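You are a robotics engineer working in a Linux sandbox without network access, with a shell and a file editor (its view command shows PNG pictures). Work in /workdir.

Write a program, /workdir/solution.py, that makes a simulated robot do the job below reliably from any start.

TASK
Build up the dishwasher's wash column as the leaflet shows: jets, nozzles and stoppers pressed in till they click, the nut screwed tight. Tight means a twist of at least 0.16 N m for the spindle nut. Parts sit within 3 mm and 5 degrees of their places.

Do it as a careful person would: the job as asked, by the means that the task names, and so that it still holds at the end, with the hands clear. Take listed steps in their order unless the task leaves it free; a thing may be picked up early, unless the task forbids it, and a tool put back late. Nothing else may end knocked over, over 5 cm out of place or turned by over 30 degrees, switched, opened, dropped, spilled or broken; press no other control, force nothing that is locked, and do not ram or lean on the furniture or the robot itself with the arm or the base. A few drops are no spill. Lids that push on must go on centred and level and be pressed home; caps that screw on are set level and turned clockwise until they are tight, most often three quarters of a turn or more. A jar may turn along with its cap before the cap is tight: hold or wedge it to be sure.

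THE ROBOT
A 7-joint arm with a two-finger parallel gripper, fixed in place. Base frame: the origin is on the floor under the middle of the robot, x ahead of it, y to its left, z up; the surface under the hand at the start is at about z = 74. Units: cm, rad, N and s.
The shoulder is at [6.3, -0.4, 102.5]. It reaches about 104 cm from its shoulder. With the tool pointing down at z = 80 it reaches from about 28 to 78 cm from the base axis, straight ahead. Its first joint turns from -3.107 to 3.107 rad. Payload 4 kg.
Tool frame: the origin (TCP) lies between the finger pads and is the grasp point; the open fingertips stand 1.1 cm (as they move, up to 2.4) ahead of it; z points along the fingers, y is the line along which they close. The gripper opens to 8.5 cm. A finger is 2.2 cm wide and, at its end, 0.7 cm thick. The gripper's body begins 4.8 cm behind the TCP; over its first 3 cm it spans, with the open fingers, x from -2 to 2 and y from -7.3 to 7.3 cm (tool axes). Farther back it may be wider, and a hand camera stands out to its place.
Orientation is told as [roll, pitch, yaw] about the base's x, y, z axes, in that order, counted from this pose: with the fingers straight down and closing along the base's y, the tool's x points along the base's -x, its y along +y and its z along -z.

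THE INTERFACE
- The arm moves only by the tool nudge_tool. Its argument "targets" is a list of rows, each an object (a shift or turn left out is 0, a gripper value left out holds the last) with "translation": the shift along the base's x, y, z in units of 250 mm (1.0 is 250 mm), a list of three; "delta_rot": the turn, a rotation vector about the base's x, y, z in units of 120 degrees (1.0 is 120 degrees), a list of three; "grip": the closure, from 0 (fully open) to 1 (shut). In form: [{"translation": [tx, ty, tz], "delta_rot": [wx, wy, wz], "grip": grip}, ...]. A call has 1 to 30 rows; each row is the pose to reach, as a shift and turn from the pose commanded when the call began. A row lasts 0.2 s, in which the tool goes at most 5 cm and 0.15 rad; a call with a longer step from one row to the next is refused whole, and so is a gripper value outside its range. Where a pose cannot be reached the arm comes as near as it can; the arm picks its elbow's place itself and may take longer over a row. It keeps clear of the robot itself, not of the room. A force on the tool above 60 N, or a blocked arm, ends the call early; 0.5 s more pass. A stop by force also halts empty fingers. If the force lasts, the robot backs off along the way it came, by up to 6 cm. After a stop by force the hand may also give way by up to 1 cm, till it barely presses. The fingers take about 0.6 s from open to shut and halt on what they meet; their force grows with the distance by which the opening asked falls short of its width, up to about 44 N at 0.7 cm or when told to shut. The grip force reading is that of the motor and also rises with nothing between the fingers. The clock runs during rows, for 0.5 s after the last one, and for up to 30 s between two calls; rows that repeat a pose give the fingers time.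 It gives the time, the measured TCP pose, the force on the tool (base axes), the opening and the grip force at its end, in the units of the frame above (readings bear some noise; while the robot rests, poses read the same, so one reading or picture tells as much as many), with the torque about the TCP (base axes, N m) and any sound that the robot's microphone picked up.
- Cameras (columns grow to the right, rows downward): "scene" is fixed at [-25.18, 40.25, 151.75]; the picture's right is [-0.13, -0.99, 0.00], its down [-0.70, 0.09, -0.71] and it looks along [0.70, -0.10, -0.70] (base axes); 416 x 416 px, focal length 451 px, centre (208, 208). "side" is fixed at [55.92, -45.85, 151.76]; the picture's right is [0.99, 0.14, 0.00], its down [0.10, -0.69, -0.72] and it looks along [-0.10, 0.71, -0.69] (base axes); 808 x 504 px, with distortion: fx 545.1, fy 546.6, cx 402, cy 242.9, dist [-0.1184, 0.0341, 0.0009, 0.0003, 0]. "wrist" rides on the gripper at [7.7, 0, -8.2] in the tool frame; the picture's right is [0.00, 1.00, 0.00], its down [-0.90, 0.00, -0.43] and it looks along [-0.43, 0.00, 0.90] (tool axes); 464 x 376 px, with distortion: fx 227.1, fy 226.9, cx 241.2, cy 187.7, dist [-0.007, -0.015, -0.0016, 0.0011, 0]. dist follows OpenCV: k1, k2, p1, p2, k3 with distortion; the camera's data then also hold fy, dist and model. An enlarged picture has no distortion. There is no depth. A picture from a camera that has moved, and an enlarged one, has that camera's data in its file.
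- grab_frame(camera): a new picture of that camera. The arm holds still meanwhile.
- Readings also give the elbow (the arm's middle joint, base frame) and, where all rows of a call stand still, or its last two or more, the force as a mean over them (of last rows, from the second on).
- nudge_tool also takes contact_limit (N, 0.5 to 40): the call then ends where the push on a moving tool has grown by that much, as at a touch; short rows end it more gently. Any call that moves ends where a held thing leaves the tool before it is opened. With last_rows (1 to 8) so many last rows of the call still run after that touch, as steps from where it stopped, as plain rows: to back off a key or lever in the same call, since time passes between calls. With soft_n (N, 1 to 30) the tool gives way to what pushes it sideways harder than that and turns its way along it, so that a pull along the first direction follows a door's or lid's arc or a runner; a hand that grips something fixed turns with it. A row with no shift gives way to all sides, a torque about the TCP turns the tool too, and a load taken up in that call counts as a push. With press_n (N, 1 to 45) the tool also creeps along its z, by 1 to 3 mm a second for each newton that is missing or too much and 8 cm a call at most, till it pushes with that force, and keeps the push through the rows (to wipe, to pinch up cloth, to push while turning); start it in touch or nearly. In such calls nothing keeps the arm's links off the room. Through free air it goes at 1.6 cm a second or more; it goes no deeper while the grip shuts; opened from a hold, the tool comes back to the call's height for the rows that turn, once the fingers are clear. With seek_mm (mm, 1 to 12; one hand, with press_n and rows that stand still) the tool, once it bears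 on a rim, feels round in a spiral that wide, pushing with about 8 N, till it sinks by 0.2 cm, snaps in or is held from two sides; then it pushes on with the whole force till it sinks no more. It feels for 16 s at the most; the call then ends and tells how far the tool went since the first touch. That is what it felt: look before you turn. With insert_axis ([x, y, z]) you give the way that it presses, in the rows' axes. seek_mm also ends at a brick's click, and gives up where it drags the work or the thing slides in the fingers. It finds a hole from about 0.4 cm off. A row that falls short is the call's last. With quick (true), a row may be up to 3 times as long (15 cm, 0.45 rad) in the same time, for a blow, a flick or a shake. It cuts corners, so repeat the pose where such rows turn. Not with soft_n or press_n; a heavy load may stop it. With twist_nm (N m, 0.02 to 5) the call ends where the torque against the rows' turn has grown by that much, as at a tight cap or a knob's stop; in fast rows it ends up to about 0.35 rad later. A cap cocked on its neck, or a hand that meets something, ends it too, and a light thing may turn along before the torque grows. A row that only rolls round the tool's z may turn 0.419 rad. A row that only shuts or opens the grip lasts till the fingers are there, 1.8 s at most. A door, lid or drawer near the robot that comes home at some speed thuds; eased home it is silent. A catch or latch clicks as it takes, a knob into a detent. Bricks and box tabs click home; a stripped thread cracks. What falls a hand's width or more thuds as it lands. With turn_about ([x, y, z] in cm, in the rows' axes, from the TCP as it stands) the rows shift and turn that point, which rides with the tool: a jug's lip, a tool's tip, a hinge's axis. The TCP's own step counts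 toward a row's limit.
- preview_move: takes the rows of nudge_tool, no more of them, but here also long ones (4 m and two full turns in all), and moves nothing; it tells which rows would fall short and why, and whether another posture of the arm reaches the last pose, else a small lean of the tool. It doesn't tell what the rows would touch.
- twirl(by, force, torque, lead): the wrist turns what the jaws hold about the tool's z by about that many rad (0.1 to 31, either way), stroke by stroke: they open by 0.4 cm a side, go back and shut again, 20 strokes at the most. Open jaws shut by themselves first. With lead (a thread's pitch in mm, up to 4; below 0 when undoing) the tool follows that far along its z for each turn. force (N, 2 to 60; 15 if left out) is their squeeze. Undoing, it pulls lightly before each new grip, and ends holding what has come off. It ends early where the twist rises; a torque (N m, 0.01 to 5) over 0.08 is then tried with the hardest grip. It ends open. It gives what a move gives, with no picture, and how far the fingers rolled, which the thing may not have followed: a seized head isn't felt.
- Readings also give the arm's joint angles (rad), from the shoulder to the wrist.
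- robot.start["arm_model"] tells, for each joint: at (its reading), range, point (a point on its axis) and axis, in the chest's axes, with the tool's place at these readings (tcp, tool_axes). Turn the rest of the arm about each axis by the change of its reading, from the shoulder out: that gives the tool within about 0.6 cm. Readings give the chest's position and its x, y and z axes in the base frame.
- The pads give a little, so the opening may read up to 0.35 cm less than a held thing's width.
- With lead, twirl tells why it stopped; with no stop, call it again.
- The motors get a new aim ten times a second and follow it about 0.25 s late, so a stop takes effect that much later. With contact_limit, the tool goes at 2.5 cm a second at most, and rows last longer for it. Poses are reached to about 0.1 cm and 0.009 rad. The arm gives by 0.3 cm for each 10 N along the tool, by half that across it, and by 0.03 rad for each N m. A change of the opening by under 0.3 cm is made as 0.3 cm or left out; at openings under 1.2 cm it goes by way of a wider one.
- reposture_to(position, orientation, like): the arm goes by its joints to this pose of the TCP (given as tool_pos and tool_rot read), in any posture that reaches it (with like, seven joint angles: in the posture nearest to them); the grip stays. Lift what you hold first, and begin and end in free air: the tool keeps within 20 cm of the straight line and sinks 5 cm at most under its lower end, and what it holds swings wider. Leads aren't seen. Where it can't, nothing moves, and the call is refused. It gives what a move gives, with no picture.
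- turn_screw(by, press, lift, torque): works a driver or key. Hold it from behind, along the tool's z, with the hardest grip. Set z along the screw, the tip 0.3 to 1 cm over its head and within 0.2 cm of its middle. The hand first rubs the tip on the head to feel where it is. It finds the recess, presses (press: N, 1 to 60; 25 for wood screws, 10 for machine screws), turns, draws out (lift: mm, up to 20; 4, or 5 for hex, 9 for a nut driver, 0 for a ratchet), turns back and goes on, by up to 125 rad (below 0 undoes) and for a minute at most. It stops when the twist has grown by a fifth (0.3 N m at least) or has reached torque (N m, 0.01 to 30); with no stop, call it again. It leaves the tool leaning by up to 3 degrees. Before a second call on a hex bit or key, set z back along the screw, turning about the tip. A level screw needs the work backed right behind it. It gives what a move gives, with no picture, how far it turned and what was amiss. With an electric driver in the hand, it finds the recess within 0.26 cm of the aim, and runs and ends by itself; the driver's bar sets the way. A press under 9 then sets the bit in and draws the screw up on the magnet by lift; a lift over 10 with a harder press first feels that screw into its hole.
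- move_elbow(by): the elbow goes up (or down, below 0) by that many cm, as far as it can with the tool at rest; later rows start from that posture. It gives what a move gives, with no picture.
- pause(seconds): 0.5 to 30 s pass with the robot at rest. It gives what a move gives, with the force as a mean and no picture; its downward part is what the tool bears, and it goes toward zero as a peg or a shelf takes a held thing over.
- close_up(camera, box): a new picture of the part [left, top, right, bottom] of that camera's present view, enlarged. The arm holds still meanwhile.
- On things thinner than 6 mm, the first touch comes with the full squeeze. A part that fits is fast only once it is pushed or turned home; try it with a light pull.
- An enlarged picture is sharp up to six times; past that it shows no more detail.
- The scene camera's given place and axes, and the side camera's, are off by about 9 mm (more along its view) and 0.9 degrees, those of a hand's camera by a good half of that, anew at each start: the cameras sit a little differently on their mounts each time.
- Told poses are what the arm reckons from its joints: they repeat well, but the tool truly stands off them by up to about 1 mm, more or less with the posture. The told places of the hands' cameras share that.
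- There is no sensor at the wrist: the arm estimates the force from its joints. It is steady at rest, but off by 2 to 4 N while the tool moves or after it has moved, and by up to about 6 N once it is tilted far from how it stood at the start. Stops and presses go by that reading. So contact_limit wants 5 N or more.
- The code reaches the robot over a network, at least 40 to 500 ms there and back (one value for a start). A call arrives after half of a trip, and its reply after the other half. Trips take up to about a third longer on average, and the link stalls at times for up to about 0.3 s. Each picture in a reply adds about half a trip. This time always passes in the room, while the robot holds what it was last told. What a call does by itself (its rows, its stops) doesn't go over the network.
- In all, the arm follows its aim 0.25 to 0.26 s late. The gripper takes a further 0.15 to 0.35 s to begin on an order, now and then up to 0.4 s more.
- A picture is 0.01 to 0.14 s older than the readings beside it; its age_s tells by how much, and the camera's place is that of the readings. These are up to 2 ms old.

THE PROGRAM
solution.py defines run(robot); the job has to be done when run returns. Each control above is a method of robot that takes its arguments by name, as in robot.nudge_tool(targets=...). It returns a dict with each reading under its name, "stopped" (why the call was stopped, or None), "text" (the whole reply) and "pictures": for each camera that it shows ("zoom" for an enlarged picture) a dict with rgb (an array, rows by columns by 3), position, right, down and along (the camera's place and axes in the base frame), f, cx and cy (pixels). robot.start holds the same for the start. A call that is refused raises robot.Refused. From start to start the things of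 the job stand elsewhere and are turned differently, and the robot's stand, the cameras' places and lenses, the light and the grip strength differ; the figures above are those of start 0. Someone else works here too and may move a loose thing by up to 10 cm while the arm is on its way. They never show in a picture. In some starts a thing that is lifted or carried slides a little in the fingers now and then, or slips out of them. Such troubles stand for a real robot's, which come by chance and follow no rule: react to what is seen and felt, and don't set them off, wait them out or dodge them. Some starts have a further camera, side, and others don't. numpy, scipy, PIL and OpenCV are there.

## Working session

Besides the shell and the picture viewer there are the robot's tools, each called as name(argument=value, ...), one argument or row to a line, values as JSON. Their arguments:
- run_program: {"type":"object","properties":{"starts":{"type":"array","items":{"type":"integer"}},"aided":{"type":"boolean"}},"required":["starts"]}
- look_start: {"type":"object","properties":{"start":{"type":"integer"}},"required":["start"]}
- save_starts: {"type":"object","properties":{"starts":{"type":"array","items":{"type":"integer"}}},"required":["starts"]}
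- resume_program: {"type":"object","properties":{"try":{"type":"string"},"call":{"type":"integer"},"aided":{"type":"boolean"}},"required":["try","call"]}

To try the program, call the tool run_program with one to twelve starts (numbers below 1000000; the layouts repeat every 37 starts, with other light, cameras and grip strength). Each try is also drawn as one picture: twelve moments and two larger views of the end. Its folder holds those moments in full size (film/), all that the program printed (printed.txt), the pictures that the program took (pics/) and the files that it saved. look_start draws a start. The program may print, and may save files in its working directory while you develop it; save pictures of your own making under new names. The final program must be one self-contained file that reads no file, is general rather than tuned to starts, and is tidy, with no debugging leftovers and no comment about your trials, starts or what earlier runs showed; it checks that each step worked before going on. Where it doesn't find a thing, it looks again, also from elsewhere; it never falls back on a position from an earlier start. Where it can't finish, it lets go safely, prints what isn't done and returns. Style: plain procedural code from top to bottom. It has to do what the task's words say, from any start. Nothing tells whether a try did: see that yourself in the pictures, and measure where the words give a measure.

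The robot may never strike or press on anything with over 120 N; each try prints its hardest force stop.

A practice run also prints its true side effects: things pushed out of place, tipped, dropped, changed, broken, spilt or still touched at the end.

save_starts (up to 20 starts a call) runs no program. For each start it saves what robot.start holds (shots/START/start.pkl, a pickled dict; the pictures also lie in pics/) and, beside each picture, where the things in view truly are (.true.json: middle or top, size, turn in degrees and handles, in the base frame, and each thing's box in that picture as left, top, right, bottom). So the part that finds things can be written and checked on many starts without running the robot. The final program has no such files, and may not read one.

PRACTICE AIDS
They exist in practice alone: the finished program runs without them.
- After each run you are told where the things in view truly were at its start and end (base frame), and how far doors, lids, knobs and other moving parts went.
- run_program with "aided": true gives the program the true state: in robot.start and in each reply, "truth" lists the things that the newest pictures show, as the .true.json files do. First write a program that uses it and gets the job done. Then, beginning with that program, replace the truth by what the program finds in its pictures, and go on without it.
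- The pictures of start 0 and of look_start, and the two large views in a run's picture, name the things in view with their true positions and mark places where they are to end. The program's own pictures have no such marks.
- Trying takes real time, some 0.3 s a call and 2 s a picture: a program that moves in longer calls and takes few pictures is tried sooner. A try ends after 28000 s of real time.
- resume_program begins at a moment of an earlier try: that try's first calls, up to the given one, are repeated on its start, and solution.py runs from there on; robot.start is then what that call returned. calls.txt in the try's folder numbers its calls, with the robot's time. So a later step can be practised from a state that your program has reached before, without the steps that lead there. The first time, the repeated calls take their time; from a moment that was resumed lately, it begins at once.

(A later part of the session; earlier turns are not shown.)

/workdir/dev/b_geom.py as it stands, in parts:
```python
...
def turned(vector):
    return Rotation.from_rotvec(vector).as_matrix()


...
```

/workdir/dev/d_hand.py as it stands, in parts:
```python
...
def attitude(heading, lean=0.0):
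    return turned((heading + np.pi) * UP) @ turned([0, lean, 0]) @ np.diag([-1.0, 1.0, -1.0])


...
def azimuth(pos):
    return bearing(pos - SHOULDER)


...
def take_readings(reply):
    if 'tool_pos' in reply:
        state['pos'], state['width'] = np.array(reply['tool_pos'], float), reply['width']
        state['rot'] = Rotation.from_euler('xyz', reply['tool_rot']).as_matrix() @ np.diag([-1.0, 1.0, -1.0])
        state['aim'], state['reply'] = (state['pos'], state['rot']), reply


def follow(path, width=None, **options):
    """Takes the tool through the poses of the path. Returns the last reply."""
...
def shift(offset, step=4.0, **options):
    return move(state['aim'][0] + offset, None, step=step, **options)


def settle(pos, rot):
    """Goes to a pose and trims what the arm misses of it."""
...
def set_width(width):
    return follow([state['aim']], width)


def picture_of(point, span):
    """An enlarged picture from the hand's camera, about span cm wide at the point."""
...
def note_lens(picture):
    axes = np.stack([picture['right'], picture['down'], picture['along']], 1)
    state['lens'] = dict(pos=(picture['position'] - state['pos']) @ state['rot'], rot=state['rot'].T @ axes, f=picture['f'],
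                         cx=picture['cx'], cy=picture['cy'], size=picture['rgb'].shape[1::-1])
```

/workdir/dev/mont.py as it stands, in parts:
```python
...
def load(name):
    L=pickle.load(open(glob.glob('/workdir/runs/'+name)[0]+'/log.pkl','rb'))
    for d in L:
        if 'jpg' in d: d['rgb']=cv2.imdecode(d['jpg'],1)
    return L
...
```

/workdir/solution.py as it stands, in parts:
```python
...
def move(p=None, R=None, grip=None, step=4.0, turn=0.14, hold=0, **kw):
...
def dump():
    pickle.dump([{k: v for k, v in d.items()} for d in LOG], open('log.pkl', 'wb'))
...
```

View /workdir/start0/pics/000_scene.png

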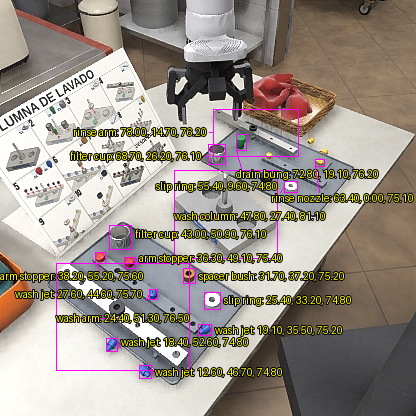

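```bash
cd /workdir; python3 -c "
import json
d=json.load(open('shots/0/pics/000_scene.true.json'))
print(type(d)); 
for x in (d if isinstance(d,list) else d.items()): print(x)
"; cat dev/base.py; cat dev/vis0.py | head -70; ls runs; cat runs/004_start0/calls.txt | head -5; python3 -c "
import numpy as np
for s in (0,3,4,6,12,19): print(s,np.load(f'dev/err{s}.npy').round(3))"
```

```text
<class 'dict'>
('time_s', 0.0)
('things', [{'name': 'wash column', 'centre': [47.8, 27.4, 81.1], 'size': [20.0, 14.0, 14.3], 'yaw': -149.0, 'tilt': 0, 'foot_top_z': [74.0, 88.3], 'box': [174, 170, 277, 258]}, {'name': 'filter cup', 'centre': [43.0, 50.9, 76.1], 'size': [4.3, 4.3, 3.4], 'yaw': -135.0, 'tilt': 0, 'foot_top_z': [74.4, 77.8], 'box': [109, 225, 131, 249]}, {'name': 'filter cup', 'centre': [68.7, 26.2, 76.1], 'size': [4.3, 4.3, 3.4], 'yaw': 156.0, 'tilt': 0, 'foot_top_z': [74.4, 77.8], 'box': [208, 144, 225, 164]}, {'name': 'drain bung', 'centre': [72.8, 19.1, 76.2], 'size': [2.6, 2.6, 3.6], 'yaw': -45.0, 'tilt': 0, 'foot_top_z': [74.4, 78.0], 'box': [236, 134, 246, 150]}, {'name': 'slip ring', 'centre': [25.4, 33.2, 74.8], 'size': [3.2, 3.0, 0.8], 'yaw': -45.0, 'tilt': 0, 'foot_top_z': [74.4, 75.2], 'box': [204, 292, 220, 309]}, {'name': 'slip ring', 'centre': [55.4, 9.6, 74.8], 'size': [3.2, 3.0, 0.8], 'yaw': 82.0, 'tilt': 0, 'foot_top_z': [74.4, 75.2], 'box': [284, 181, 297, 192]}, {'name': 'spacer bush', 'centre': [31.7, 37.2, 75.2], 'size': [2.4, 2.3, 1.6], 'yaw': 13.0, 'tilt': 0, 'foot_top_z': [74.4, 76.0], 'box': [183, 268, 195, 283]}, {'name': 'wash arm', 'centre': [24.4, 51.3, 76.5], 'size': [32.0, 3.0, 2.6], 'yaw': 45.0, 'tilt': 0, 'foot_top_z': [75.2, 77.8], 'box': [56, 263, 189, 370]}, {'name': 'rinse arm', 'centre': [78.0, 14.7, 76.2], 'size': [29.0, 2.2, 2.0], 'yaw':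 -142.0, 'tilt': 2, 'foot_top_z': [74.7, 77.7], 'box': [213, 109, 298, 156]}, {'name': 'wash jet', 'centre': [12.6, 46.7, 74.8], 'size': [1.6, 1.6, 2.2], 'yaw': 125.0, 'tilt': 90, 'foot_top_z': [73.9, 75.7], 'box': [139, 365, 151, 378]}, {'name': 'wash jet', 'centre': [19.1, 35.5, 75.2], 'size': [1.6, 1.6, 2.2], 'yaw': 27.0, 'tilt': 90, 'foot_top_z': [74.3, 76.1], 'box': [198, 324, 211, 335]}, {'name': 'wash jet', 'centre': [27.6, 44.6, 75.7], 'size': [1.6, 1.6, 2.2], 'yaw': -45.0, 'tilt': 0, 'foot_top_z': [74.6, 76.8], 'box': [149, 289, 157, 299]}, {'name': 'wash jet', 'centre': [18.4, 52.6, 74.8], 'size': [1.6, 1.6, 2.2], 'yaw': -125.0, 'tilt': 90, 'foot_top_z': [74.0, 75.6], 'box': [106, 338, 117, 351]}, {'name': 'arm stopper', 'centre': [36.3, 49.1, 75.4], 'size': [2.0, 2.0, 2.1], 'yaw': 53.0, 'tilt': 0, 'foot_top_z': [74.4, 76.5], 'box': [124, 257, 135, 268]}, {'name': 'arm stopper', 'centre': [38.2, 55.2, 75.6], 'size': [2.0, 2.0, 2.1], 'yaw': -45.0, 'tilt': 0, 'foot_top_z': [74.6, 76.7], 'box': [95, 252, 105, 263]}, {'name': 'rinse nozzle', 'centre': [63.4, 0.0, 75.1], 'size': [1.4, 1.4, 2.2], 'yaw': 143.0, 'tilt': 90, 'foot_top_z': [74.3, 75.9], 'box': [315, 159, 324, 166]}])
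import numpy as np, cv2, pickle, time
from scipy.spatial.transform import Rotation as Rot
R0 = np.diag([-1., 1., -1.])
S = {}
LOG = []
def note(r):
    if 'tool_pos' in r:
        S['r'] = r
        S['p'] = np.array(r['tool_pos'], float)
        S['R'] = Rot.from_euler('xyz', r['tool_rot']).as_matrix() @ R0
    return r
def init(robot):
    S['robot'] = robot
    note(robot.start)
def call(name, **kw):
    return note(getattr(S['robot'], name)(**kw))
def orient(yaw, lean=0.):
    return Rot.from_euler('z', yaw).as_matrix() @ Rot.from_euler('y', lean).as_matrix() @ R0
def brief(r, tag=''):
    print(tag, 't', r['t'], 'p', r['tool_pos'], 'rot', r['tool_rot'], 'F', r['force'], 'T', r['ft_torque'], 'w', r['width'], r['grip_force'], 'stop', r['stopped'], {k: v for k, v in r.items() if 'sound' in k or 'hear' in k})
def move(p=None, R=None, grip=None, step=4.0, turn=0.14, hold=0, **kw):
    p = S['p'] if p is None else np.array(p, float)
    R = S['R'] if R is None else R
    d = p - S['p']
    w = Rot.from_matrix(R @ S['R'].T).as_rotvec()
    n = max(1, int(np.ceil(max(np.linalg.norm(d) / step, np.linalg.norm(w) / turn))))
    fr = list(np.arange(1, n + 1) / n) + [1.] * hold
    done = 0.
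    while fr:
        rows = []
        for f in fr[:30]:
            row = {'translation': list(d * (f - done) / 25), 'delta_rot': list(w * (f - done) / np.radians(120))}
            if grip is not None: row['grip'] = grip
            rows.append(row)
        r = call('nudge_tool', targets=rows, **kw)
        done = fr[:30][-1]; fr = fr[30:]
        if r['stopped']: break
    return r
def grip(g, n=1):
    return call('nudge_tool', targets=[{'grip': g}] * n)
def keep(tag, pic):
    d = dict(pic); d['tag'] = tag; d['p'] = S['p']; d['R'] = S['R']; d['width'] = S['r']['width']; d['q'] = S['r']['joint angles']
    LOG.append(d)
    return d
def frame(cam='wrist', tag=''):
    return keep(tag, call('grab_frame', camera=cam)['pictures'][cam])
def proj(pic, P):
    P = np.asarray(P, float) - pic['position']
    z = P @ pic['along']
    return np.stack([pic['cx'] + pic['f'] * (P @ pic['right']) / z, pic['cy'] + pic['f'] * (P @ pic['down']) / z], -1)
def wrist_now():
    w = S['w0']
    return dict(position=S['p'] + S['R'] @ w['t'], right=S['R'] @ w['M'][:, 0], down=S['R'] @ w['M'][:, 1], along=S['R'] @ w['M'][:, 2], f=w['f'], cx=w['cx'], cy=w['cy'], size=w['size'])
def setup(robot):
    init(robot)
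    pics = robot.start.get('pictures', {})
    w = pics['wrist'] if 'wrist' in pics else frame()
    S['w0'] = dict(t=S['R'].T @ (w['position'] - S['p']), M=S['R'].T @ np.stack([w['right'], w['down'], w['along']], 1), f=w['f'], cx=w['cx'], cy=w['cy'], size=w['rgb'].shape[1::-1])
    for c in ('scene', 'side'):
        if c in pics: S[c] = dict(pics[c], size=pics[c]['rgb'].shape[1::-1])
def zoom(P, z=6., cam='wrist', tag=''):
    c = wrist_now() if cam == 'wrist' else S[cam]
    u, v = proj(c, P)
    W, H = c['size']
    a, b = W / z / 2, H / z / 2
    u = np.clip(u, a, W - a); v = np.clip(v, b, H - b)
    r = call('close_up', camera=cam, box=[float(u - a), float(v - b), float(u + a), float(v + b)])
    return keep(tag, r['pictures']['zoom'])
def dump():
    pickle.dump([{k: v for k, v in d.items()} for d in LOG], open('log.pkl', 'wb'))
AX = np.array([6., 0.])
def wrap(a): return (a + np.pi) % (2 * np.pi) - np.pi
def azim(p): return np.arctan2(p[1] - AX[1], p[0] - AX[0])
def att(h, lean=0.): return orient(h + np.pi, lean)
def heading(R): return np.arctan2(R[0, 1], -R[1, 1])
def leanof(R):
    h = heading(R); return np.arctan2(R[0, 2] * np.cos(h) + R[1, 2] * np.sin(h), -R[2, 2])
def rows_to(path, grip=None, **kw):
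    p0, Ra = S['p'], S['R']
    while path:
        rows = []
        for p, R in path[:30]:
            w = Rot.from_matrix(R @ Ra.T).as_rotvec()
            if rows and np.linalg.norm(w) > 2.8: break
            rows.append({'translation': list((p - p0) / 25), 'delta_rot': list(w / np.radians(120))})
            if grip is not None: rows[-1]['grip'] = grip
        r = call('nudge_tool', targets=rows, **kw)
        p0, Ra = path[len(rows) - 1]; path = path[len(rows):]
        if r['stopped']: break
    return r
def go(p, h, lean=0., grip=None):
    p = np.array(p, float); p0 = S['p']
    a0, a1 = azim(p0), azim(p)
    h0 = a0 + wrap(heading(S['R']) - a0); h1 = a1 + wrap(h - a1); l0 = leanof(S['R'])
    n = int(max(np.linalg.norm(p - p0) / 4, np.hypot(h1 - h0, lean - l0) / 0.13)) + 1
    return rows_to([(p0 + f * (p - p0), att(h0 + f * (h1 - h0), l0 + f * (lean - l0))) for f in np.arange(1, n + 1) / n], grip)
def polar(r, a, z): return np.array([AX[0] + r * np.cos(a), AX[1] + r * np.sin(a), z])
CAM = np.array([7.7, 0, -8.2])
def cam_to(c, h, lean=0.): return go(np.array(c, float) - att(h, lean) @ CAM, h, lean)
def rpy(R): return [float(v) for v in Rot.from_matrix(R @ R0).as_euler('xyz')]
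import numpy as np, cv2, json, glob, re
from scipy.spatial.transform import Rotation as Rot
from scipy.optimize import least_squares
from mont import mont, load
def axes(v): return np.stack([v['right'],v['down'],v['along']],1)
def fixed(v,d):
    M=axes(v); u,_,w=np.linalg.svd(M); M=u@w
    M2=M@Rot.from_rotvec(d[3:]).as_matrix()
    return dict(v,position=v['position']+M@d[:3],right=M2[:,0],down=M2[:,1],along=M2[:,2])
def project(v,P):
    Q=(np.asarray(P,float)-v['position'])@axes(v)
    x,y=Q[...,0]/Q[...,2],Q[...,1]/Q[...,2]
    if 'dist' in v:
        k1,k2,p1,p2,k3=v['dist']; r=np.minimum(x*x+y*y,2.5); s=1+k1*r+k2*r*r+k3*r**3
        x,y=x*s+2*p1*x*y+p2*(r+2*x*x),y*s+p1*(r+2*y*y)+2*p2*x*y
    return np.stack([v['cx']+v['f']*x-0.5,v['cy']+v.get('fy',v['f'])*y-0.5],-1)
def sample(img,uv):
    uv=uv.astype(np.float32)
    return cv2.remap(img,uv[...,0],uv[...,1],cv2.INTER_LINEAR)
def ortho(v,c,yaw,half,ppc):
    a=np.arange(-half[0],half[0],1/ppc); b=np.arange(-half[1],half[1],1/ppc)
    A,B=np.meshgrid(a,-b)
    P=np.array(c)+A[...,None]*[np.cos(yaw),np.sin(yaw),0]+B[...,None]*[-np.sin(yaw),np.cos(yaw),0]
    return sample(v['rgb'],project(v,P))
def truth(i):
    seen={}
    for f in glob.glob(f'/workdir/shots/{i}/pics/*.true.json'):
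        for t in json.load(open(f))['things']: seen[(t['name'],tuple(t['centre']))]=t
    return list(seen.values())
def grid(im,ppc,step=1):
    im=im.copy(); h,w=im.shape[:2]
    for k in range(-40,41):
        for j in range(-40,41):
            x=int(w/2+k*ppc*step); y=int(h/2+j*ppc*step)
            if 0<=x<w and 0<=y<h: cv2.circle(im,(x,y),1 if k%5 or j%5 else 3,(255,0,0),-1)
    return im
def circle(c,r,n=40,ax=None):
    a=(np.arange(n)+0.5)*2*np.pi/n
    e1,e2=(np.array([1.,0,0]),np.array([0,1.,0])) if ax is None else ax
    u=np.cos(a)[:,None]*e1+np.sin(a)[:,None]*e2; t=-np.sin(a)[:,None]*e1+np.cos(a)[:,None]*e2
    return np.hstack([np.array(c)+r*u,t])
def line(a,b,n):
    a,b=np.array(a,float),np.array(b,float); f=(np.arange(n)+0.5)/n
    return np.hstack([a+f[:,None]*(b-a),np.tile((b-a)/np.linalg.norm(b-a),(n,1))])
def rect(a,b,z,s=0.5):
    c=[(-a,-b,z),(a,-b,z),(a,b,z),(-a,b,z)]
    return np.vstack([line(c[i],c[(i+1)%4],max(3,int(2*(a,b)[i%2]/s))) for i in range(4)])
def placed(m,p,R): return np.hstack([m[:,:3]@R.T+p,m[:,3:]@R.T])
def Rz(a): return np.array([[np.cos(a),-np.sin(a),0],[np.sin(a),np.cos(a),0],[0,0,1]])
def normals(v,m):
    uv=project(v,m[:,:3]); t=project(v,m[:,:3]+0.01*m[:,3:])-uv
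    t/=np.linalg.norm(t,axis=1,keepdims=True)+1e-12
    return uv,np.stack([t[:,1],-t[:,0]],1)
def smooth(v):
    if 'sm' not in v: v['sm']=cv2.GaussianBlur(v['rgb'].astype(np.float32),(0,0),1.0)
    return v['sm']
def snap(v,m,reach,shift=0):
    uv,n=normals(v,m); uv=uv+shift; k=int(np.ceil(reach))+1
    o=np.arange(-k-1,k+2); t=np.stack([-n[:,1],n[:,0]],1)
    st=sum(sample(smooth(v),uv[:,None]+o[None,:,None]*n[:,None]+s*t[:,None]) for s in (-2,0,2))/3
    g=np.linalg.norm(st[:,2:]-st[:,:-2],axis=-1)/2; o=o[1:-1]
    pk=(g[:,1:-1]>=g[:,:-2])&(g[:,1:-1]>g[:,2:])
    sc=np.sqrt(g[:,1:-1])*pk*np.exp(-0.5*(o[1:-1]/reach)**2)
    i=sc.argmax(1)+1; j=np.arange(len(i))
    a,b,c=g[j,i-1],g[j,i],g[j,i+1]
    off=o[i]+np.clip(0.5*(a-c)/np.minimum(a-2*b+c,-1e-6),-.5,.5)
    H,W=v['rgb'].shape[:2]
    ok=(sc.max(1)>0)&(uv[:,0]>k+3)&(uv[:,0]<W-k-4)&(uv[:,1]>k+3)&(uv[:,1]<H-k-4)
    return uv+off[:,None]*n,n,ok*np.clip((b-1.0)/4,0,1)
def bestshift(v,m,reach):
002_start0
003_start0
004_start0
004_start12
004_start19
004_start3
004_start4
004_start6
1 1.0 s nudge_tool
2 13.7 s reposture_to
3 14.6 s nudge_tool
4 14.7 s grab_frame
5 15.0 s close_up
0 [-8.5000e-02 -7.0000e-02 -9.6300e-01  3.0000e-03  4.0000e-03 -6.0000e-03
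  4.7817e+01  2.7559e+01  7.6952e+01 -2.5960e+00]
3 [-9.4000e-02 -1.5400e-01  7.9000e-02  7.0000e-03  7.0000e-03 -1.0000e-03
  5.2445e+01  2.9241e+01  7.7025e+01 -7.3700e-01]
4 [ 1.1000e-02  6.5000e-02 -2.7200e-01  3.0000e-03 -4.0000e-03  3.0000e-03
  4.2142e+01  3.7423e+01  7.6963e+01 -1.0880e+00]
6 [-2.2300e-01  6.5600e-01  2.5300e-01  4.0000e-03  2.0000e-03 -3.0000e-03
  5.0862e+01  3.6829e+01  7.7052e+01 -8.3700e-01]
12 [ 2.5000e-02  4.8900e-01 -5.5000e-02  9.0000e-03  2.0000e-03 -3.0000e-03
  5.8628e+01  3.0465e+01  7.6971e+01 -7.4100e-01]
19 [-3.7300e-01 -2.4100e-01 -9.2400e-01  1.0000e-03  1.5000e-02  9.0000e-03
  4.9468e+01 -2.2946e+01  7.7043e+01 -1.5680e+00]
```

```bash
cd /workdir; python3 dev/mont.py 003_start0 "range(13,29)" 4 0.75
```

```text
(no output)
```

View /workdir/m.png

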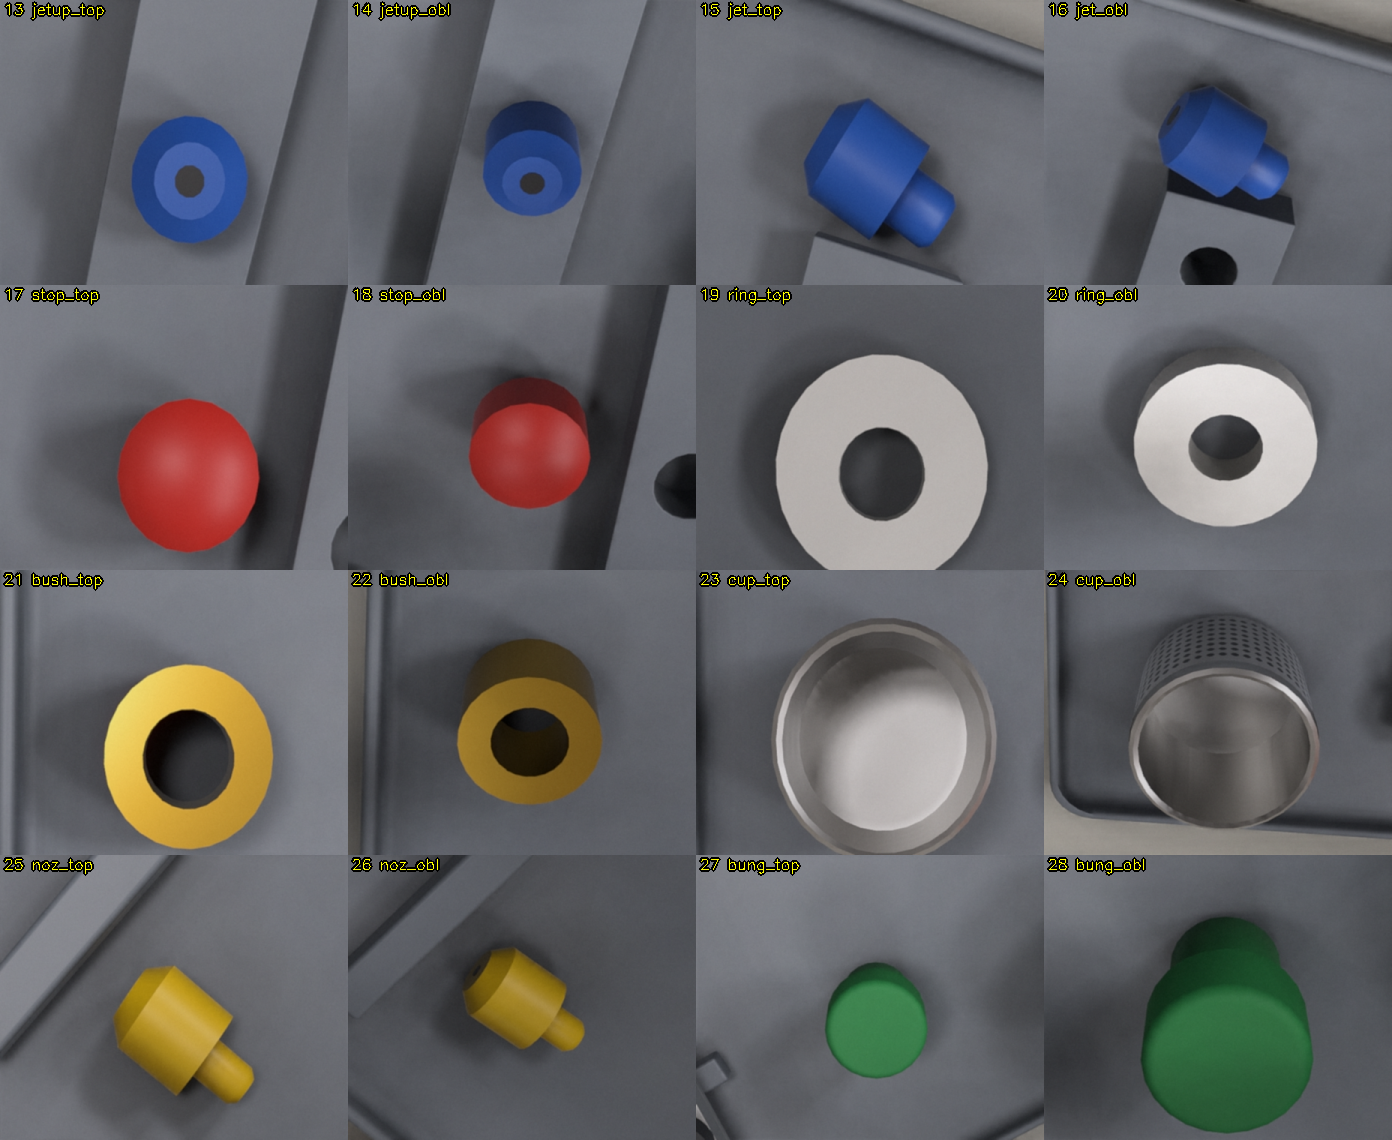

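```bash
cd /workdir; cat > dev/z_exp.py <<'EOF'


# ---- experiment scaffolding
import pickle, traceback
LOG = []
OUT = []
np.set_printoptions(precision=2, suppress=True, linewidth=200)
def say(*a):
    OUT.append(' '.join(str(x) for x in a))
def brief(tag, r=None):
    r = r or state['reply']
    extra = {k: v for k, v in r.items() if k not in ('stopped','text','t','tool_pos','tool_rot','force','ft_torque','width','grip_force','joint angles','elbow','truth','pictures','chest position','chest axes','arm_model')}
    say(tag, 't', r['t'], 'p', r['tool_pos'], 'rot', r['tool_rot'], 'F', r['force'], 'T', r['ft_torque'], 'w', r['width'], r['grip_force'], 'stop', r['stopped'], extra)
def keep(tag, v):
    d = {k: x for k, x in v.items() if k not in ('smooth', 'rgb') and not isinstance(k, tuple)}
    d.update(tag=tag, p=state['pos'], R=state['rot'], width=state['width'], jpg=cv2.imencode('.jpg', v['rgb'], [1, 95])[1])
    LOG.append(d)
    return v
def shot(tag, point, span):
    return keep(tag, picture_of(np.array(point, float), span))
def fixed_shot(tag, point, span, cam='side'):
    c = state[cam]
    q = np.array(point, float) - c['position']
    z = q @ c['along']
    u = np.array([c['cx'] + c['f'] * (q @ c['right']) / z, c['cy'] + c['f'] * (q @ c['down']) / z])
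    size = np.array(c['rgb'].shape[1::-1], float)
    half = size / 2 * max(span * c['f'] / z / size[0], 1 / 6)
    u = np.clip(u, half, size - half)
    aim = state['aim']
    r = act('close_up', camera=cam, box=np.r_[u - half, u + half].tolist())
    state['aim'] = aim
    return keep(tag, r['pictures']['zoom'])
def things(cam='scene'):
    aim = state['aim']
    r = act('grab_frame', camera=cam)
    state['aim'] = aim
    t = r['truth']
    return t['things'] if isinstance(t, dict) else t
def tell(names, T=None):
    for t in T or things():
        if any(n in t['name'] for n in names): say('   TRUE', t['name'], t['centre'], t['yaw'], t['tilt'])
def begin(robot):
    state.update({'robot': robot, 'camera error': np.zeros(6)})
    take_readings(robot.start)
    aim = state['aim']
    for cam in ('wrist', 'scene', 'side'):
        try:
            state[cam] = act('grab_frame', camera=cam)['pictures'][cam]
        except robot.Refused:
            pass
    note_lens(state['wrist'])
def run(robot):
    try:
        begin(robot)
        experiment(robot)
    except Exception:
        say(traceback.format_exc()); print(traceback.format_exc()[-600:])
    pickle.dump(LOG, open('log.pkl', 'wb'))
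    open('out.txt', 'w').write('\n'.join(OUT) + '\n')
def over(p, rot, z=98, width=None):
    here = state['aim'][0]
    if here[2] < z - 0.5: move([here[0], here[1], z])
    move([p[0], p[1], z], rot, width)
EOF
cat > dev/bx.sh <<'EOF'
#!/bin/bash
cd /workdir; cat dev/[a-y]_*.py dev/z_exp.py dev/$1 > solution.py; python3 -c "import ast;ast.parse(open('solution.py').read())"
EOF
chmod +x dev/bx.sh
cat > dev/p1.py <<'EOF'
def experiment(robot):
    T = things()
    by = lambda n: [t for t in T if t['name'] == n]
    col = by('wash column')[0]
    cpos, cyaw = np.r_[col['centre'][:2], 77.0], np.radians(col['yaw'])
    crot = turned(cyaw * UP)
    def side(p): return attitude(azimuth(np.array(p)) - np.pi / 2)
    # touch tests on the bare block
    p = cpos + crot @ [6.0, -4.5, 0]
    R = attitude(cyaw + np.pi / 2)
    over(p, R, width=0)
    move(p + 3.5 * UP); brief('above')
    brief('touch shut', shift(-2 * UP, step=0.15, contact_limit=5)); brief('  pause', act('pause', seconds=0.5))
    shift(3 * UP)
    # bung
    b = np.array(by('drain bung')[0]['centre']); R = side(b)
    over(b, R, width=4.5); move([b[0], b[1], 78.6]); brief('at bung'); brief('grip', set_width(0))
    shift(5 * UP); brief('lifted'); shot('bung held', state['pos'] - 2 * UP, 8); tell(['bung'])
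    w = cpos + crot @ [*BUNG_WELL, 0]; R = attitude(cyaw + np.pi / 2)
    over(w, R); settle(w + 4.8 * UP, R); brief('over well'); shot('bung over', w, 8); tell(['bung'])
    brief('insert', shift(-3.2 * UP, step=0.2, contact_limit=8)); brief('  pause', act('pause', seconds=0.5)); tell(['bung'])
    brief('press', follow([state['aim']] * 8, press_n=20)); say(state['reply']['text'])
    tell(['bung']); set_width(4.5); shift(5 * UP); shot('bung in', w, 8); tell(['bung', 'column'])
    # cups
    for cup, well in zip(by('filter cup'), CUP_WELLS):
        b = np.array(cup['centre']); R = side(b)
        over(b, R, width=6.5); move([b[0], b[1], 78.6]); brief('grip cup', set_width(4.0))
        shift(6 * UP); brief('lifted'); shot('cup held', state['pos'] - 2 * UP, 9)
        w = cpos + crot @ [*well, 0]; R = attitude(cyaw + np.pi)
        over(w, R); settle(w + 4.8 * UP, R); brief('over well'); tell(['cup'])
        brief('insert', shift(-3.2 * UP, step=0.2, contact_limit=8)); brief('  pause', act('pause', seconds=0.5)); tell(['cup'])
        set_width(5.5); shift(5 * UP); shot('cup in', w, 9); tell(['cup'])
    # ring
    b = np.array(by('slip ring')[0]['centre']); R = side(b)
    over(b, R, width=5); move([b[0], b[1], 76.85]); brief('grip ring', set_width(0))
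    shift(6 * UP); brief('lifted'); shot('ring held', state['pos'] - 2 * UP, 8)
    R = attitude(cyaw + np.pi)
    over(cpos, R); settle(cpos + 14.4 * UP, R); brief('over spindle'); shot('ring over', cpos + 11.3 * UP, 8); tell(['ring'])
    brief('insert', shift(-2.5 * UP, step=0.2, contact_limit=6)); brief('down', shift(-9 * UP, step=0.5, contact_limit=6)); brief('  pause', act('pause', seconds=0.5)); tell(['ring'])
    fixed_shot('ring down', cpos + 5 * UP, 20)
    shift(0.3 * UP); brief('open', set_width(4.5)); shift(10 * UP); tell(['ring'])
    # wash arm
    a = by('wash arm')[0]; b = np.array(a['centre']); yaw = np.radians(a['yaw'])
    R = attitude(yaw)
    over(b, R, width=5.5); move([b[0], b[1], 78.0]); brief('grip arm', set_width(0))
    shift(6 * UP); brief('lifted'); shot('arm held', state['pos'] - 2 * UP, 12); tell(['wash arm'])
    R = attitude(cyaw + np.pi)
    over(cpos, R); settle(cpos + 14.8 * UP, R); brief('over spindle'); shot('arm over', cpos + 11.3 * UP, 12); tell(['wash arm'])
    brief('insert', shift(-2.5 * UP, step=0.2, contact_limit=6)); brief('down', shift(-9 * UP, step=0.5, contact_limit=6)); brief('  pause', act('pause', seconds=0.5)); tell(['wash arm'])
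    fixed_shot('arm down', cpos + 5 * UP, 30)
    shift(0.3 * UP); brief('open', set_width(4.5)); shift(12 * UP); tell(['wash arm', 'ring', 'column'])
    shot('arm in', cpos + 4.4 * UP, 30)
EOF
dev/bx.sh p1.py
```

```text
(no output)
```

run_program(
  starts=[0],
  aided=true,
)

```text
start 0: the program ran to its end; ended at 159 s after 117 calls; force stops 0; side effects: none; picture: runs/005_start0/film.png
truly, at the start (base frame, cm): wash column middle [47.8, 27.4, 81.1], turned -149.0 degrees; filter cup middle [43.0, 50.9, 76.1], turned -135.0 degrees; filter cup middle [68.7, 26.2, 76.1], turned 156.0 degrees; drain bung middle [72.8, 19.1, 76.2], turned -45.0 degrees; slip ring middle [25.4, 33.2, 74.8], turned -45.0 degrees; slip ring middle [55.4, 9.6, 74.8], turned 82.0 degrees; spacer bush middle [31.7, 37.2, 75.2], turned 13.0 degrees; wash arm middle [24.4, 51.3, 76.5], turned 45.0 degrees; rinse arm middle [78.0, 14.7, 76.2], turned -142.0 degrees; wash jet middle [12.6, 46.7, 74.8], turned 125.0 degrees; wash jet middle [19.1, 35.5, 75.2], turned 27.0 degrees; wash jet middle [27.6, 44.6, 75.7], turned -45.0 degrees; wash jet middle [18.4, 52.6, 74.8], turned -125.0 degrees; arm stopper middle [36.3, 49.1, 75.4], turned 53.0 degrees; arm stopper middle [38.2, 55.2, 75.6], turned -45.0 degrees; rinse nozzle middle [63.4, 0.0, 75.1], turned 143.0 degrees
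truly, at the end (base frame, cm): wash column middle [47.8, 27.4, 81.1], turned -149.0 degrees; filter cup middle [43.0, 23.1, 76.5], turned -69.0 degrees; filter cup middle [53.7, 29.5, 76.5], turned -107.0 degrees; drain bung middle [45.4, 31.4, 76.6], turned -31.0 degrees; slip ring middle [47.8, 27.5, 79.4], turned 18.0 degrees; slip ring middle [55.4, 9.6, 74.8], turned 82.0 degrees; spacer bush middle [31.7, 37.2, 75.2], turned 13.0 degrees; wash arm middle [47.7, 27.4, 81.1], turned 31.0 degrees; rinse arm middle [78.0, 14.7, 76.2], turned -142.0 degrees; wash jet middle [12.6, 46.7, 74.8], turned 125.0 degrees; wash jet middle [19.1, 35.5, 75.2], turned 27.0 degrees; wash jet middle [27.6, 44.6, 75.7], turned -45.0 degrees; wash jet middle [18.4, 52.6, 74.8], turned -124.0 degrees; arm stopper middle [36.3, 49.1, 75.4], turned 53.0 degrees; arm stopper middle [38.2, 55.2, 75.6], turned -45.0 degrees; rinse nozzle middle [63.4, 0.0, 75.1], turned 143.0 degrees
```

```bash
cd /workdir; cat runs/005_start0/out.txt; python3 dev/mont.py 005_start0 "range(0,14)" 5 0.6
```

```text
above t 11.0 p [40.38, 28.1, 80.43] rot [0.004, 0.002, 2.11] F [0.3, -1.0, 0.5] T [0.16, 0.02, 0.06] w 0.0 34.8 stop None {"joints allow a turn about the tool's z of": [2.269, -5.76]}
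touch shut t 13.8 p [40.32, 28.14, 79.4] rot [0.002, 0.002, 2.11] F [-0.2, -1.1, 0.7] T [0.16, -0.05, 0.0] w 0.0 33.5 stop stopped in row 10: the force on the tool changed by as much as was asked; the commanded pose now lies on the row's line, as far along as the tool got {"joints allow a turn about the tool's z of": [2.269, -5.76], 'stopped in row 10': "the force on the tool changed by as much as was asked; the commanded pose now lies on the row's line, as far along as the tool got"}
  pause t 14.9 p [40.32, 28.15, 79.4] rot [0.0, 0.002, 2.11] F [-0.4, -1.1, 0.6] T [0.17, -0.06, 0.0] w 0.0 35.3 stop None {'mean force': [-0.29, -1.11, 0.51]}
at bung t 22.6 p [72.74, 19.15, 78.72] rot [-0.005, -0.005, 1.857] F [1.4, -1.3, 1.4] T [0.1, 0.05, -0.02] w 4.49 0.1 stop None {"joints allow a turn about the tool's z of": [1.745, -4.712]}
grip t 24.6 p [72.74, 19.12, 78.68] rot [-0.005, -0.004, 1.857] F [0.6, -0.3, 2.5] T [-0.01, 0.02, -0.03] w 2.46 44.4 stop None {'mean force': [0.56, -0.41, 1.15], "joints allow a turn about the tool's z of": [1.745, -4.712]}
lifted t 25.7 p [72.76, 19.12, 83.61] rot [-0.002, -0.003, 1.856] F [0.6, 1.3, -0.6] T [-0.29, 0.1, -0.06] w 2.46 43.4 stop None {"joints allow a turn about the tool's z of": [1.745, -4.538]}
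   TRUE drain bung [72.7, 19.1, 81.2] -45.0 1
over well t 34.9 p [45.39, 31.45, 81.75] rot [0.003, 0.002, 2.115] F [0.4, -0.1, 0.0] T [0.0, 0.05, -0.1] w 2.46 44.0 stop None {"joints allow a turn about the tool's z of": [2.269, -5.585]}
   TRUE drain bung [45.4, 31.4, 79.3] -30.0 1
insert t 39.4 p [45.31, 31.37, 79.43] rot [0.005, 0.002, 2.115] F [0.8, -0.5, 1.4] T [0.04, 0.03, -0.09] w 2.46 43.7 stop stopped in row 16: the force on the tool changed by as much as was asked; the commanded pose now lies on the row's line, as far along as the tool got {"joints allow a turn about the tool's z of": [2.269, -5.585], 'stopped in row 16': "the force on the tool changed by as much as was asked; the commanded pose now lies on the row's line, as far along as the tool got"}
  pause t 40.6 p [45.33, 31.39, 79.43] rot [0.004, 0.002, 2.115] F [1.2, -0.4, 0.6] T [0.03, 0.03, -0.1] w 2.46 44.1 stop None {'mean force': [1.08, -0.52, 0.83]}
   TRUE drain bung [45.3, 31.3, 77.0] -30.0 1
press t 43.2 p [45.33, 31.38, 79.41] rot [0.0, 0.0, 2.115] F [-3.6, -3.8, 19.5] T [-0.05, 0.01, -0.08] w 2.46 43.3 stop None {'mean force': [-3.17, -3.66, 17.73], "joints allow a turn about the tool's z of": [2.269, -5.585]}
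t: 43.2
tool_pos: [45.33, 31.38, 79.41]
tool_rot: [0.0, 0.0, 2.115]
force: [-3.6, -3.8, 19.5]
mean force: [-3.17, -3.66, 17.73]
ft_torque: [-0.05, 0.01, -0.08]
width: 2.46
grip_force: 43.3
joint angles: [1.08, 0.838, 0.682, 1.649, -0.646, 0.894, -1.166]
elbow: [21.5, 27.5, 130.29]
joints allow a turn about the tool's z of: [2.269, -5.585]
chest position: [-0.03, -0.02, 102.48]
chest axes: [[1.0, 0.0, 0.0004], [0.0, 1.0, 0.0003], [-0.0004, -0.0003, 1.0]]
   TRUE drain bung [45.3, 31.3, 76.9] -30.0 1
   TRUE wash column [47.8, 27.4, 81.1] -149.0 0
   TRUE drain bung [45.4, 31.4, 76.6] -31.0 0
grip cup t 53.4 p [42.98, 50.84, 78.58] rot [0.007, 0.004, 2.508] F [0.3, -1.2, 0.9] T [0.01, -0.02, 0.05] w 4.25 17.5 stop None {'mean force': [0.43, -0.93, -0.57], "joints allow a turn about the tool's z of": [1.92, -5.061]}
lifted t 54.5 p [42.97, 50.8, 84.56] rot [0.007, 0.004, 2.508] F [1.8, 0.1, -0.7] T [-0.11, 0.21, -0.03] w 4.25 16.3 stop None {"joints allow a turn about the tool's z of": [1.92, -4.887]}
over well t 62.7 p [43.06, 23.13, 81.75] rot [-0.003, 0.005, -2.595] F [0.3, -0.6, 0.3] T [0.08, 0.01, -0.04] w 4.25 17.1 stop None {"joints allow a turn about the tool's z of": [4.014, -4.014]}
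   TRUE filter cup [43.0, 23.1, 79.3] -67.0 1
   TRUE filter cup [68.7, 26.2, 76.1] 156.0 0
insert t 67.0 p [43.11, 23.17, 79.23] rot [-0.002, 0.005, -2.595] F [2.1, -0.5, 1.5] T [0.05, 0.04, 0.02] w 4.25 16.6 stop stopped in row 17: the force on the tool changed by as much as was asked; the commanded pose now lies on the row's line, as far along as the tool got {"joints allow a turn about the tool's z of": [4.014, -4.014], 'stopped in row 17': "the force on the tool changed by as much as was asked; the commanded pose now lies on the row's line, as far along as the tool got"}
  pause t 68.2 p [43.08, 23.22, 79.25] rot [-0.005, 0.002, -2.596] F [2.8, 0.2, 0.4] T [0.01, -0.11, -0.01] w 4.25 16.6 stop None {'mean force': [2.74, -0.22, 0.73]}
   TRUE filter cup [43.0, 23.1, 76.8] -67.0 1
   TRUE filter cup [68.7, 26.2, 76.1] 156.0 0
   TRUE filter cup [43.0, 23.1, 76.5] -69.0 0
   TRUE filter cup [68.7, 26.2, 76.1] 156.0 0
grip cup t 80.1 p [68.63, 26.15, 78.58] rot [0.0, 0.0, 1.967] F [0.7, 0.1, 0.4] T [-0.15, 0.03, 0.04] w 4.25 16.8 stop None {'mean force': [0.68, 0.24, 0.2], "joints allow a turn about the tool's z of": [1.92, -4.712]}
lifted t 81.2 p [68.68, 26.14, 84.52] rot [0.002, 0.002, 1.967] F [0.6, -0.7, -0.8] T [0.07, -0.06, 0.0] w 4.25 16.4 stop None {"joints allow a turn about the tool's z of": [1.745, -4.712]}
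over well t 89.9 p [53.73, 29.56, 81.78] rot [0.006, 0.002, -2.6] F [0.7, -0.5, -1.0] T [0.01, -0.04, -0.07] w 4.25 16.5 stop None {"joints allow a turn about the tool's z of": [3.84, -3.665]}
   TRUE filter cup [43.0, 23.1, 76.5] -69.0 0
   TRUE filter cup [53.7, 29.5, 79.3] -105.0 0
insert t 94.3 p [53.72, 29.54, 79.26] rot [0.004, 0.002, -2.6] F [0.3, 0.8, 1.7] T [-0.11, -0.02, -0.04] w 4.25 16.6 stop stopped in row 17: the force on the tool changed by as much as was asked; the commanded pose now lies on the row's line, as far along as the tool got {"joints allow a turn about the tool's z of": [3.84, -3.665], 'stopped in row 17': "the force on the tool changed by as much as was asked; the commanded pose now lies on the row's line, as far along as the tool got"}
  pause t 95.5 p [53.72, 29.54, 79.26] rot [0.004, 0.002, -2.6] F [0.6, 0.9, 1.5] T [-0.11, 0.01, -0.05] w 4.25 16.9 stop None {'mean force': [0.5, 0.86, 1.6]}
   TRUE filter cup [43.0, 23.1, 76.5] -69.0 0
   TRUE filter cup [53.7, 29.5, 76.8] -106.0 0
   TRUE filter cup [43.0, 23.1, 76.5] -69.0 0
   TRUE filter cup [53.7, 29.5, 76.5] -107.0 0
grip ring t 107.8 p [25.36, 33.24, 76.85] rot [-0.002, 0.0, 2.614] F [1.0, 0.4, -0.4] T [-0.09, 0.13, -0.02] w 3.2 43.6 stop None {'mean force': [1.18, 0.89, -1.05], "joints allow a turn about the tool's z of": [2.618, -5.76]}
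lifted t 108.9 p [25.38, 33.16, 82.88] rot [-0.004, 0.0, 2.614] F [-1.1, -1.0, -0.8] T [0.15, -0.28, -0.15] w 3.2 43.6 stop None {"joints allow a turn about the tool's z of": [2.618, -5.76]}
over spindle t 117.2 p [47.8, 27.4, 91.3] rot [0.003, 0.002, -2.602] F [0.3, 1.2, 1.8] T [-0.2, 0.03, 0.05] w 3.2 43.5 stop None {'mean force': [0.3, 1.21, 1.9], "joints allow a turn about the tool's z of": [3.84, -4.014]}
   TRUE slip ring [47.9, 27.4, 89.3] 16.0 0
   TRUE slip ring [55.4, 9.6, 74.8] 82.0 0
insert t 121.1 p [47.77, 27.42, 88.84] rot [0.003, 0.002, -2.602] F [0.3, 1.3, 0.5] T [-0.24, -0.03, 0.02] w 3.2 43.6 stop None {"joints allow a turn about the tool's z of": [3.84, -4.014]}
down t 124.4 p [47.77, 27.46, 83.49] rot [0.003, 0.002, -2.602] F [2.0, -0.3, 2.1] T [0.05, 0.15, 0.03] w 3.2 43.4 stop stopped in row 13: the force on the tool changed by as much as was asked; the commanded pose now lies on the row's line, as far along as the tool got {"joints allow a turn about the tool's z of": [3.84, -4.014], 'stopped in row 13': "the force on the tool changed by as much as was asked; the commanded pose now lies on the row's line, as far along as the tool got"}
  pause t 125.7 p [47.77, 27.47, 83.49] rot [0.003, 0.002, -2.602] F [2.2, -0.2, 1.8] T [0.06, 0.16, 0.03] w 3.2 43.8 stop None {'mean force': [2.14, -0.29, 1.81]}
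   TRUE slip ring [47.8, 27.5, 81.5] 16.0 0
   TRUE slip ring [55.4, 9.6, 74.8] 82.0 0
open t 128.5 p [47.75, 27.45, 83.81] rot [0.003, 0.002, -2.602] F [1.3, -0.6, -1.2] T [0.07, 0.16, -0.04] w 4.49 0.0 stop None {'mean force': [1.21, -0.43, -1.31], "joints allow a turn about the tool's z of": [3.84, -4.014]}
   TRUE slip ring [47.8, 27.5, 79.4] 18.0 0
   TRUE slip ring [55.4, 9.6, 74.8] 82.0 0
grip arm t 137.2 p [24.45, 51.3, 77.96] rot [-0.002, -0.005, -2.354] F [-0.5, -0.8, -1.3] T [0.05, -0.2, 0.05] w 3.0 43.8 stop None {'mean force': [-0.34, -0.47, 0.28], "joints allow a turn about the tool's z of": [3.316, -4.189]}
lifted t 138.3 p [24.43, 51.22, 83.97] rot [0.0, -0.005, -2.353] F [0.7, 0.1, -2.6] T [-0.06, 0.13, -0.09] w 3.0 43.9 stop None {"joints allow a turn about the tool's z of": [3.316, -4.189]}
   TRUE wash arm [24.4, 51.2, 82.5] 45.0 0
over spindle t 144.9 p [47.82, 27.36, 91.81] rot [-0.004, -0.002, -2.595] F [0.5, -0.7, -1.4] T [0.09, -0.07, -0.05] w 3.0 44.3 stop None {"joints allow a turn about the tool's z of": [3.84, -3.84]}
   TRUE wash arm [47.8, 27.3, 90.3] 31.0 0
insert t 148.8 p [47.77, 27.41, 89.26] rot [-0.004, -0.002, -2.595] F [1.9, -0.1, -1.4] T [0.0, 0.17, -0.06] w 3.0 44.1 stop None {"joints allow a turn about the tool's z of": [3.84, -4.014]}
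down t 152.3 p [47.83, 27.44, 83.45] rot [-0.003, 0.0, -2.597] F [1.6, -0.8, 0.4] T [0.08, 0.07, -0.1] w 3.0 43.3 stop stopped in row 14: the force on the tool changed by as much as was asked; the commanded pose now lies on the row's line, as far along as the tool got {"joints allow a turn about the tool's z of": [3.84, -4.014], 'stopped in row 14': "the force on the tool changed by as much as was asked; the commanded pose now lies on the row's line, as far along as the tool got"}
  pause t 153.5 p [47.81, 27.44, 83.46] rot [-0.003, -0.002, -2.597] F [2.4, -0.5, -0.1] T [0.02, 0.14, -0.1] w 3.0 43.7 stop None {'mean force': [2.16, -0.49, 0.0]}
   TRUE wash arm [47.8, 27.4, 82.0] 31.0 0
open t 156.4 p [47.78, 27.47, 83.74] rot [-0.003, -0.002, -2.595] F [1.6, -0.7, -2.5] T [0.01, 0.09, -0.13] w 4.49 0.1 stop None {'mean force': [1.55, -0.1, -2.47], "joints allow a turn about the tool's z of": [3.84, -4.014]}
   TRUE wash column [47.8, 27.4, 81.1] -149.0 0
   TRUE slip ring [47.8, 27.5, 79.4] 18.0 0
   TRUE slip ring [55.4, 9.6, 74.8] 82.0 0
   TRUE wash arm [47.7, 27.4, 81.1] 31.0 0
```

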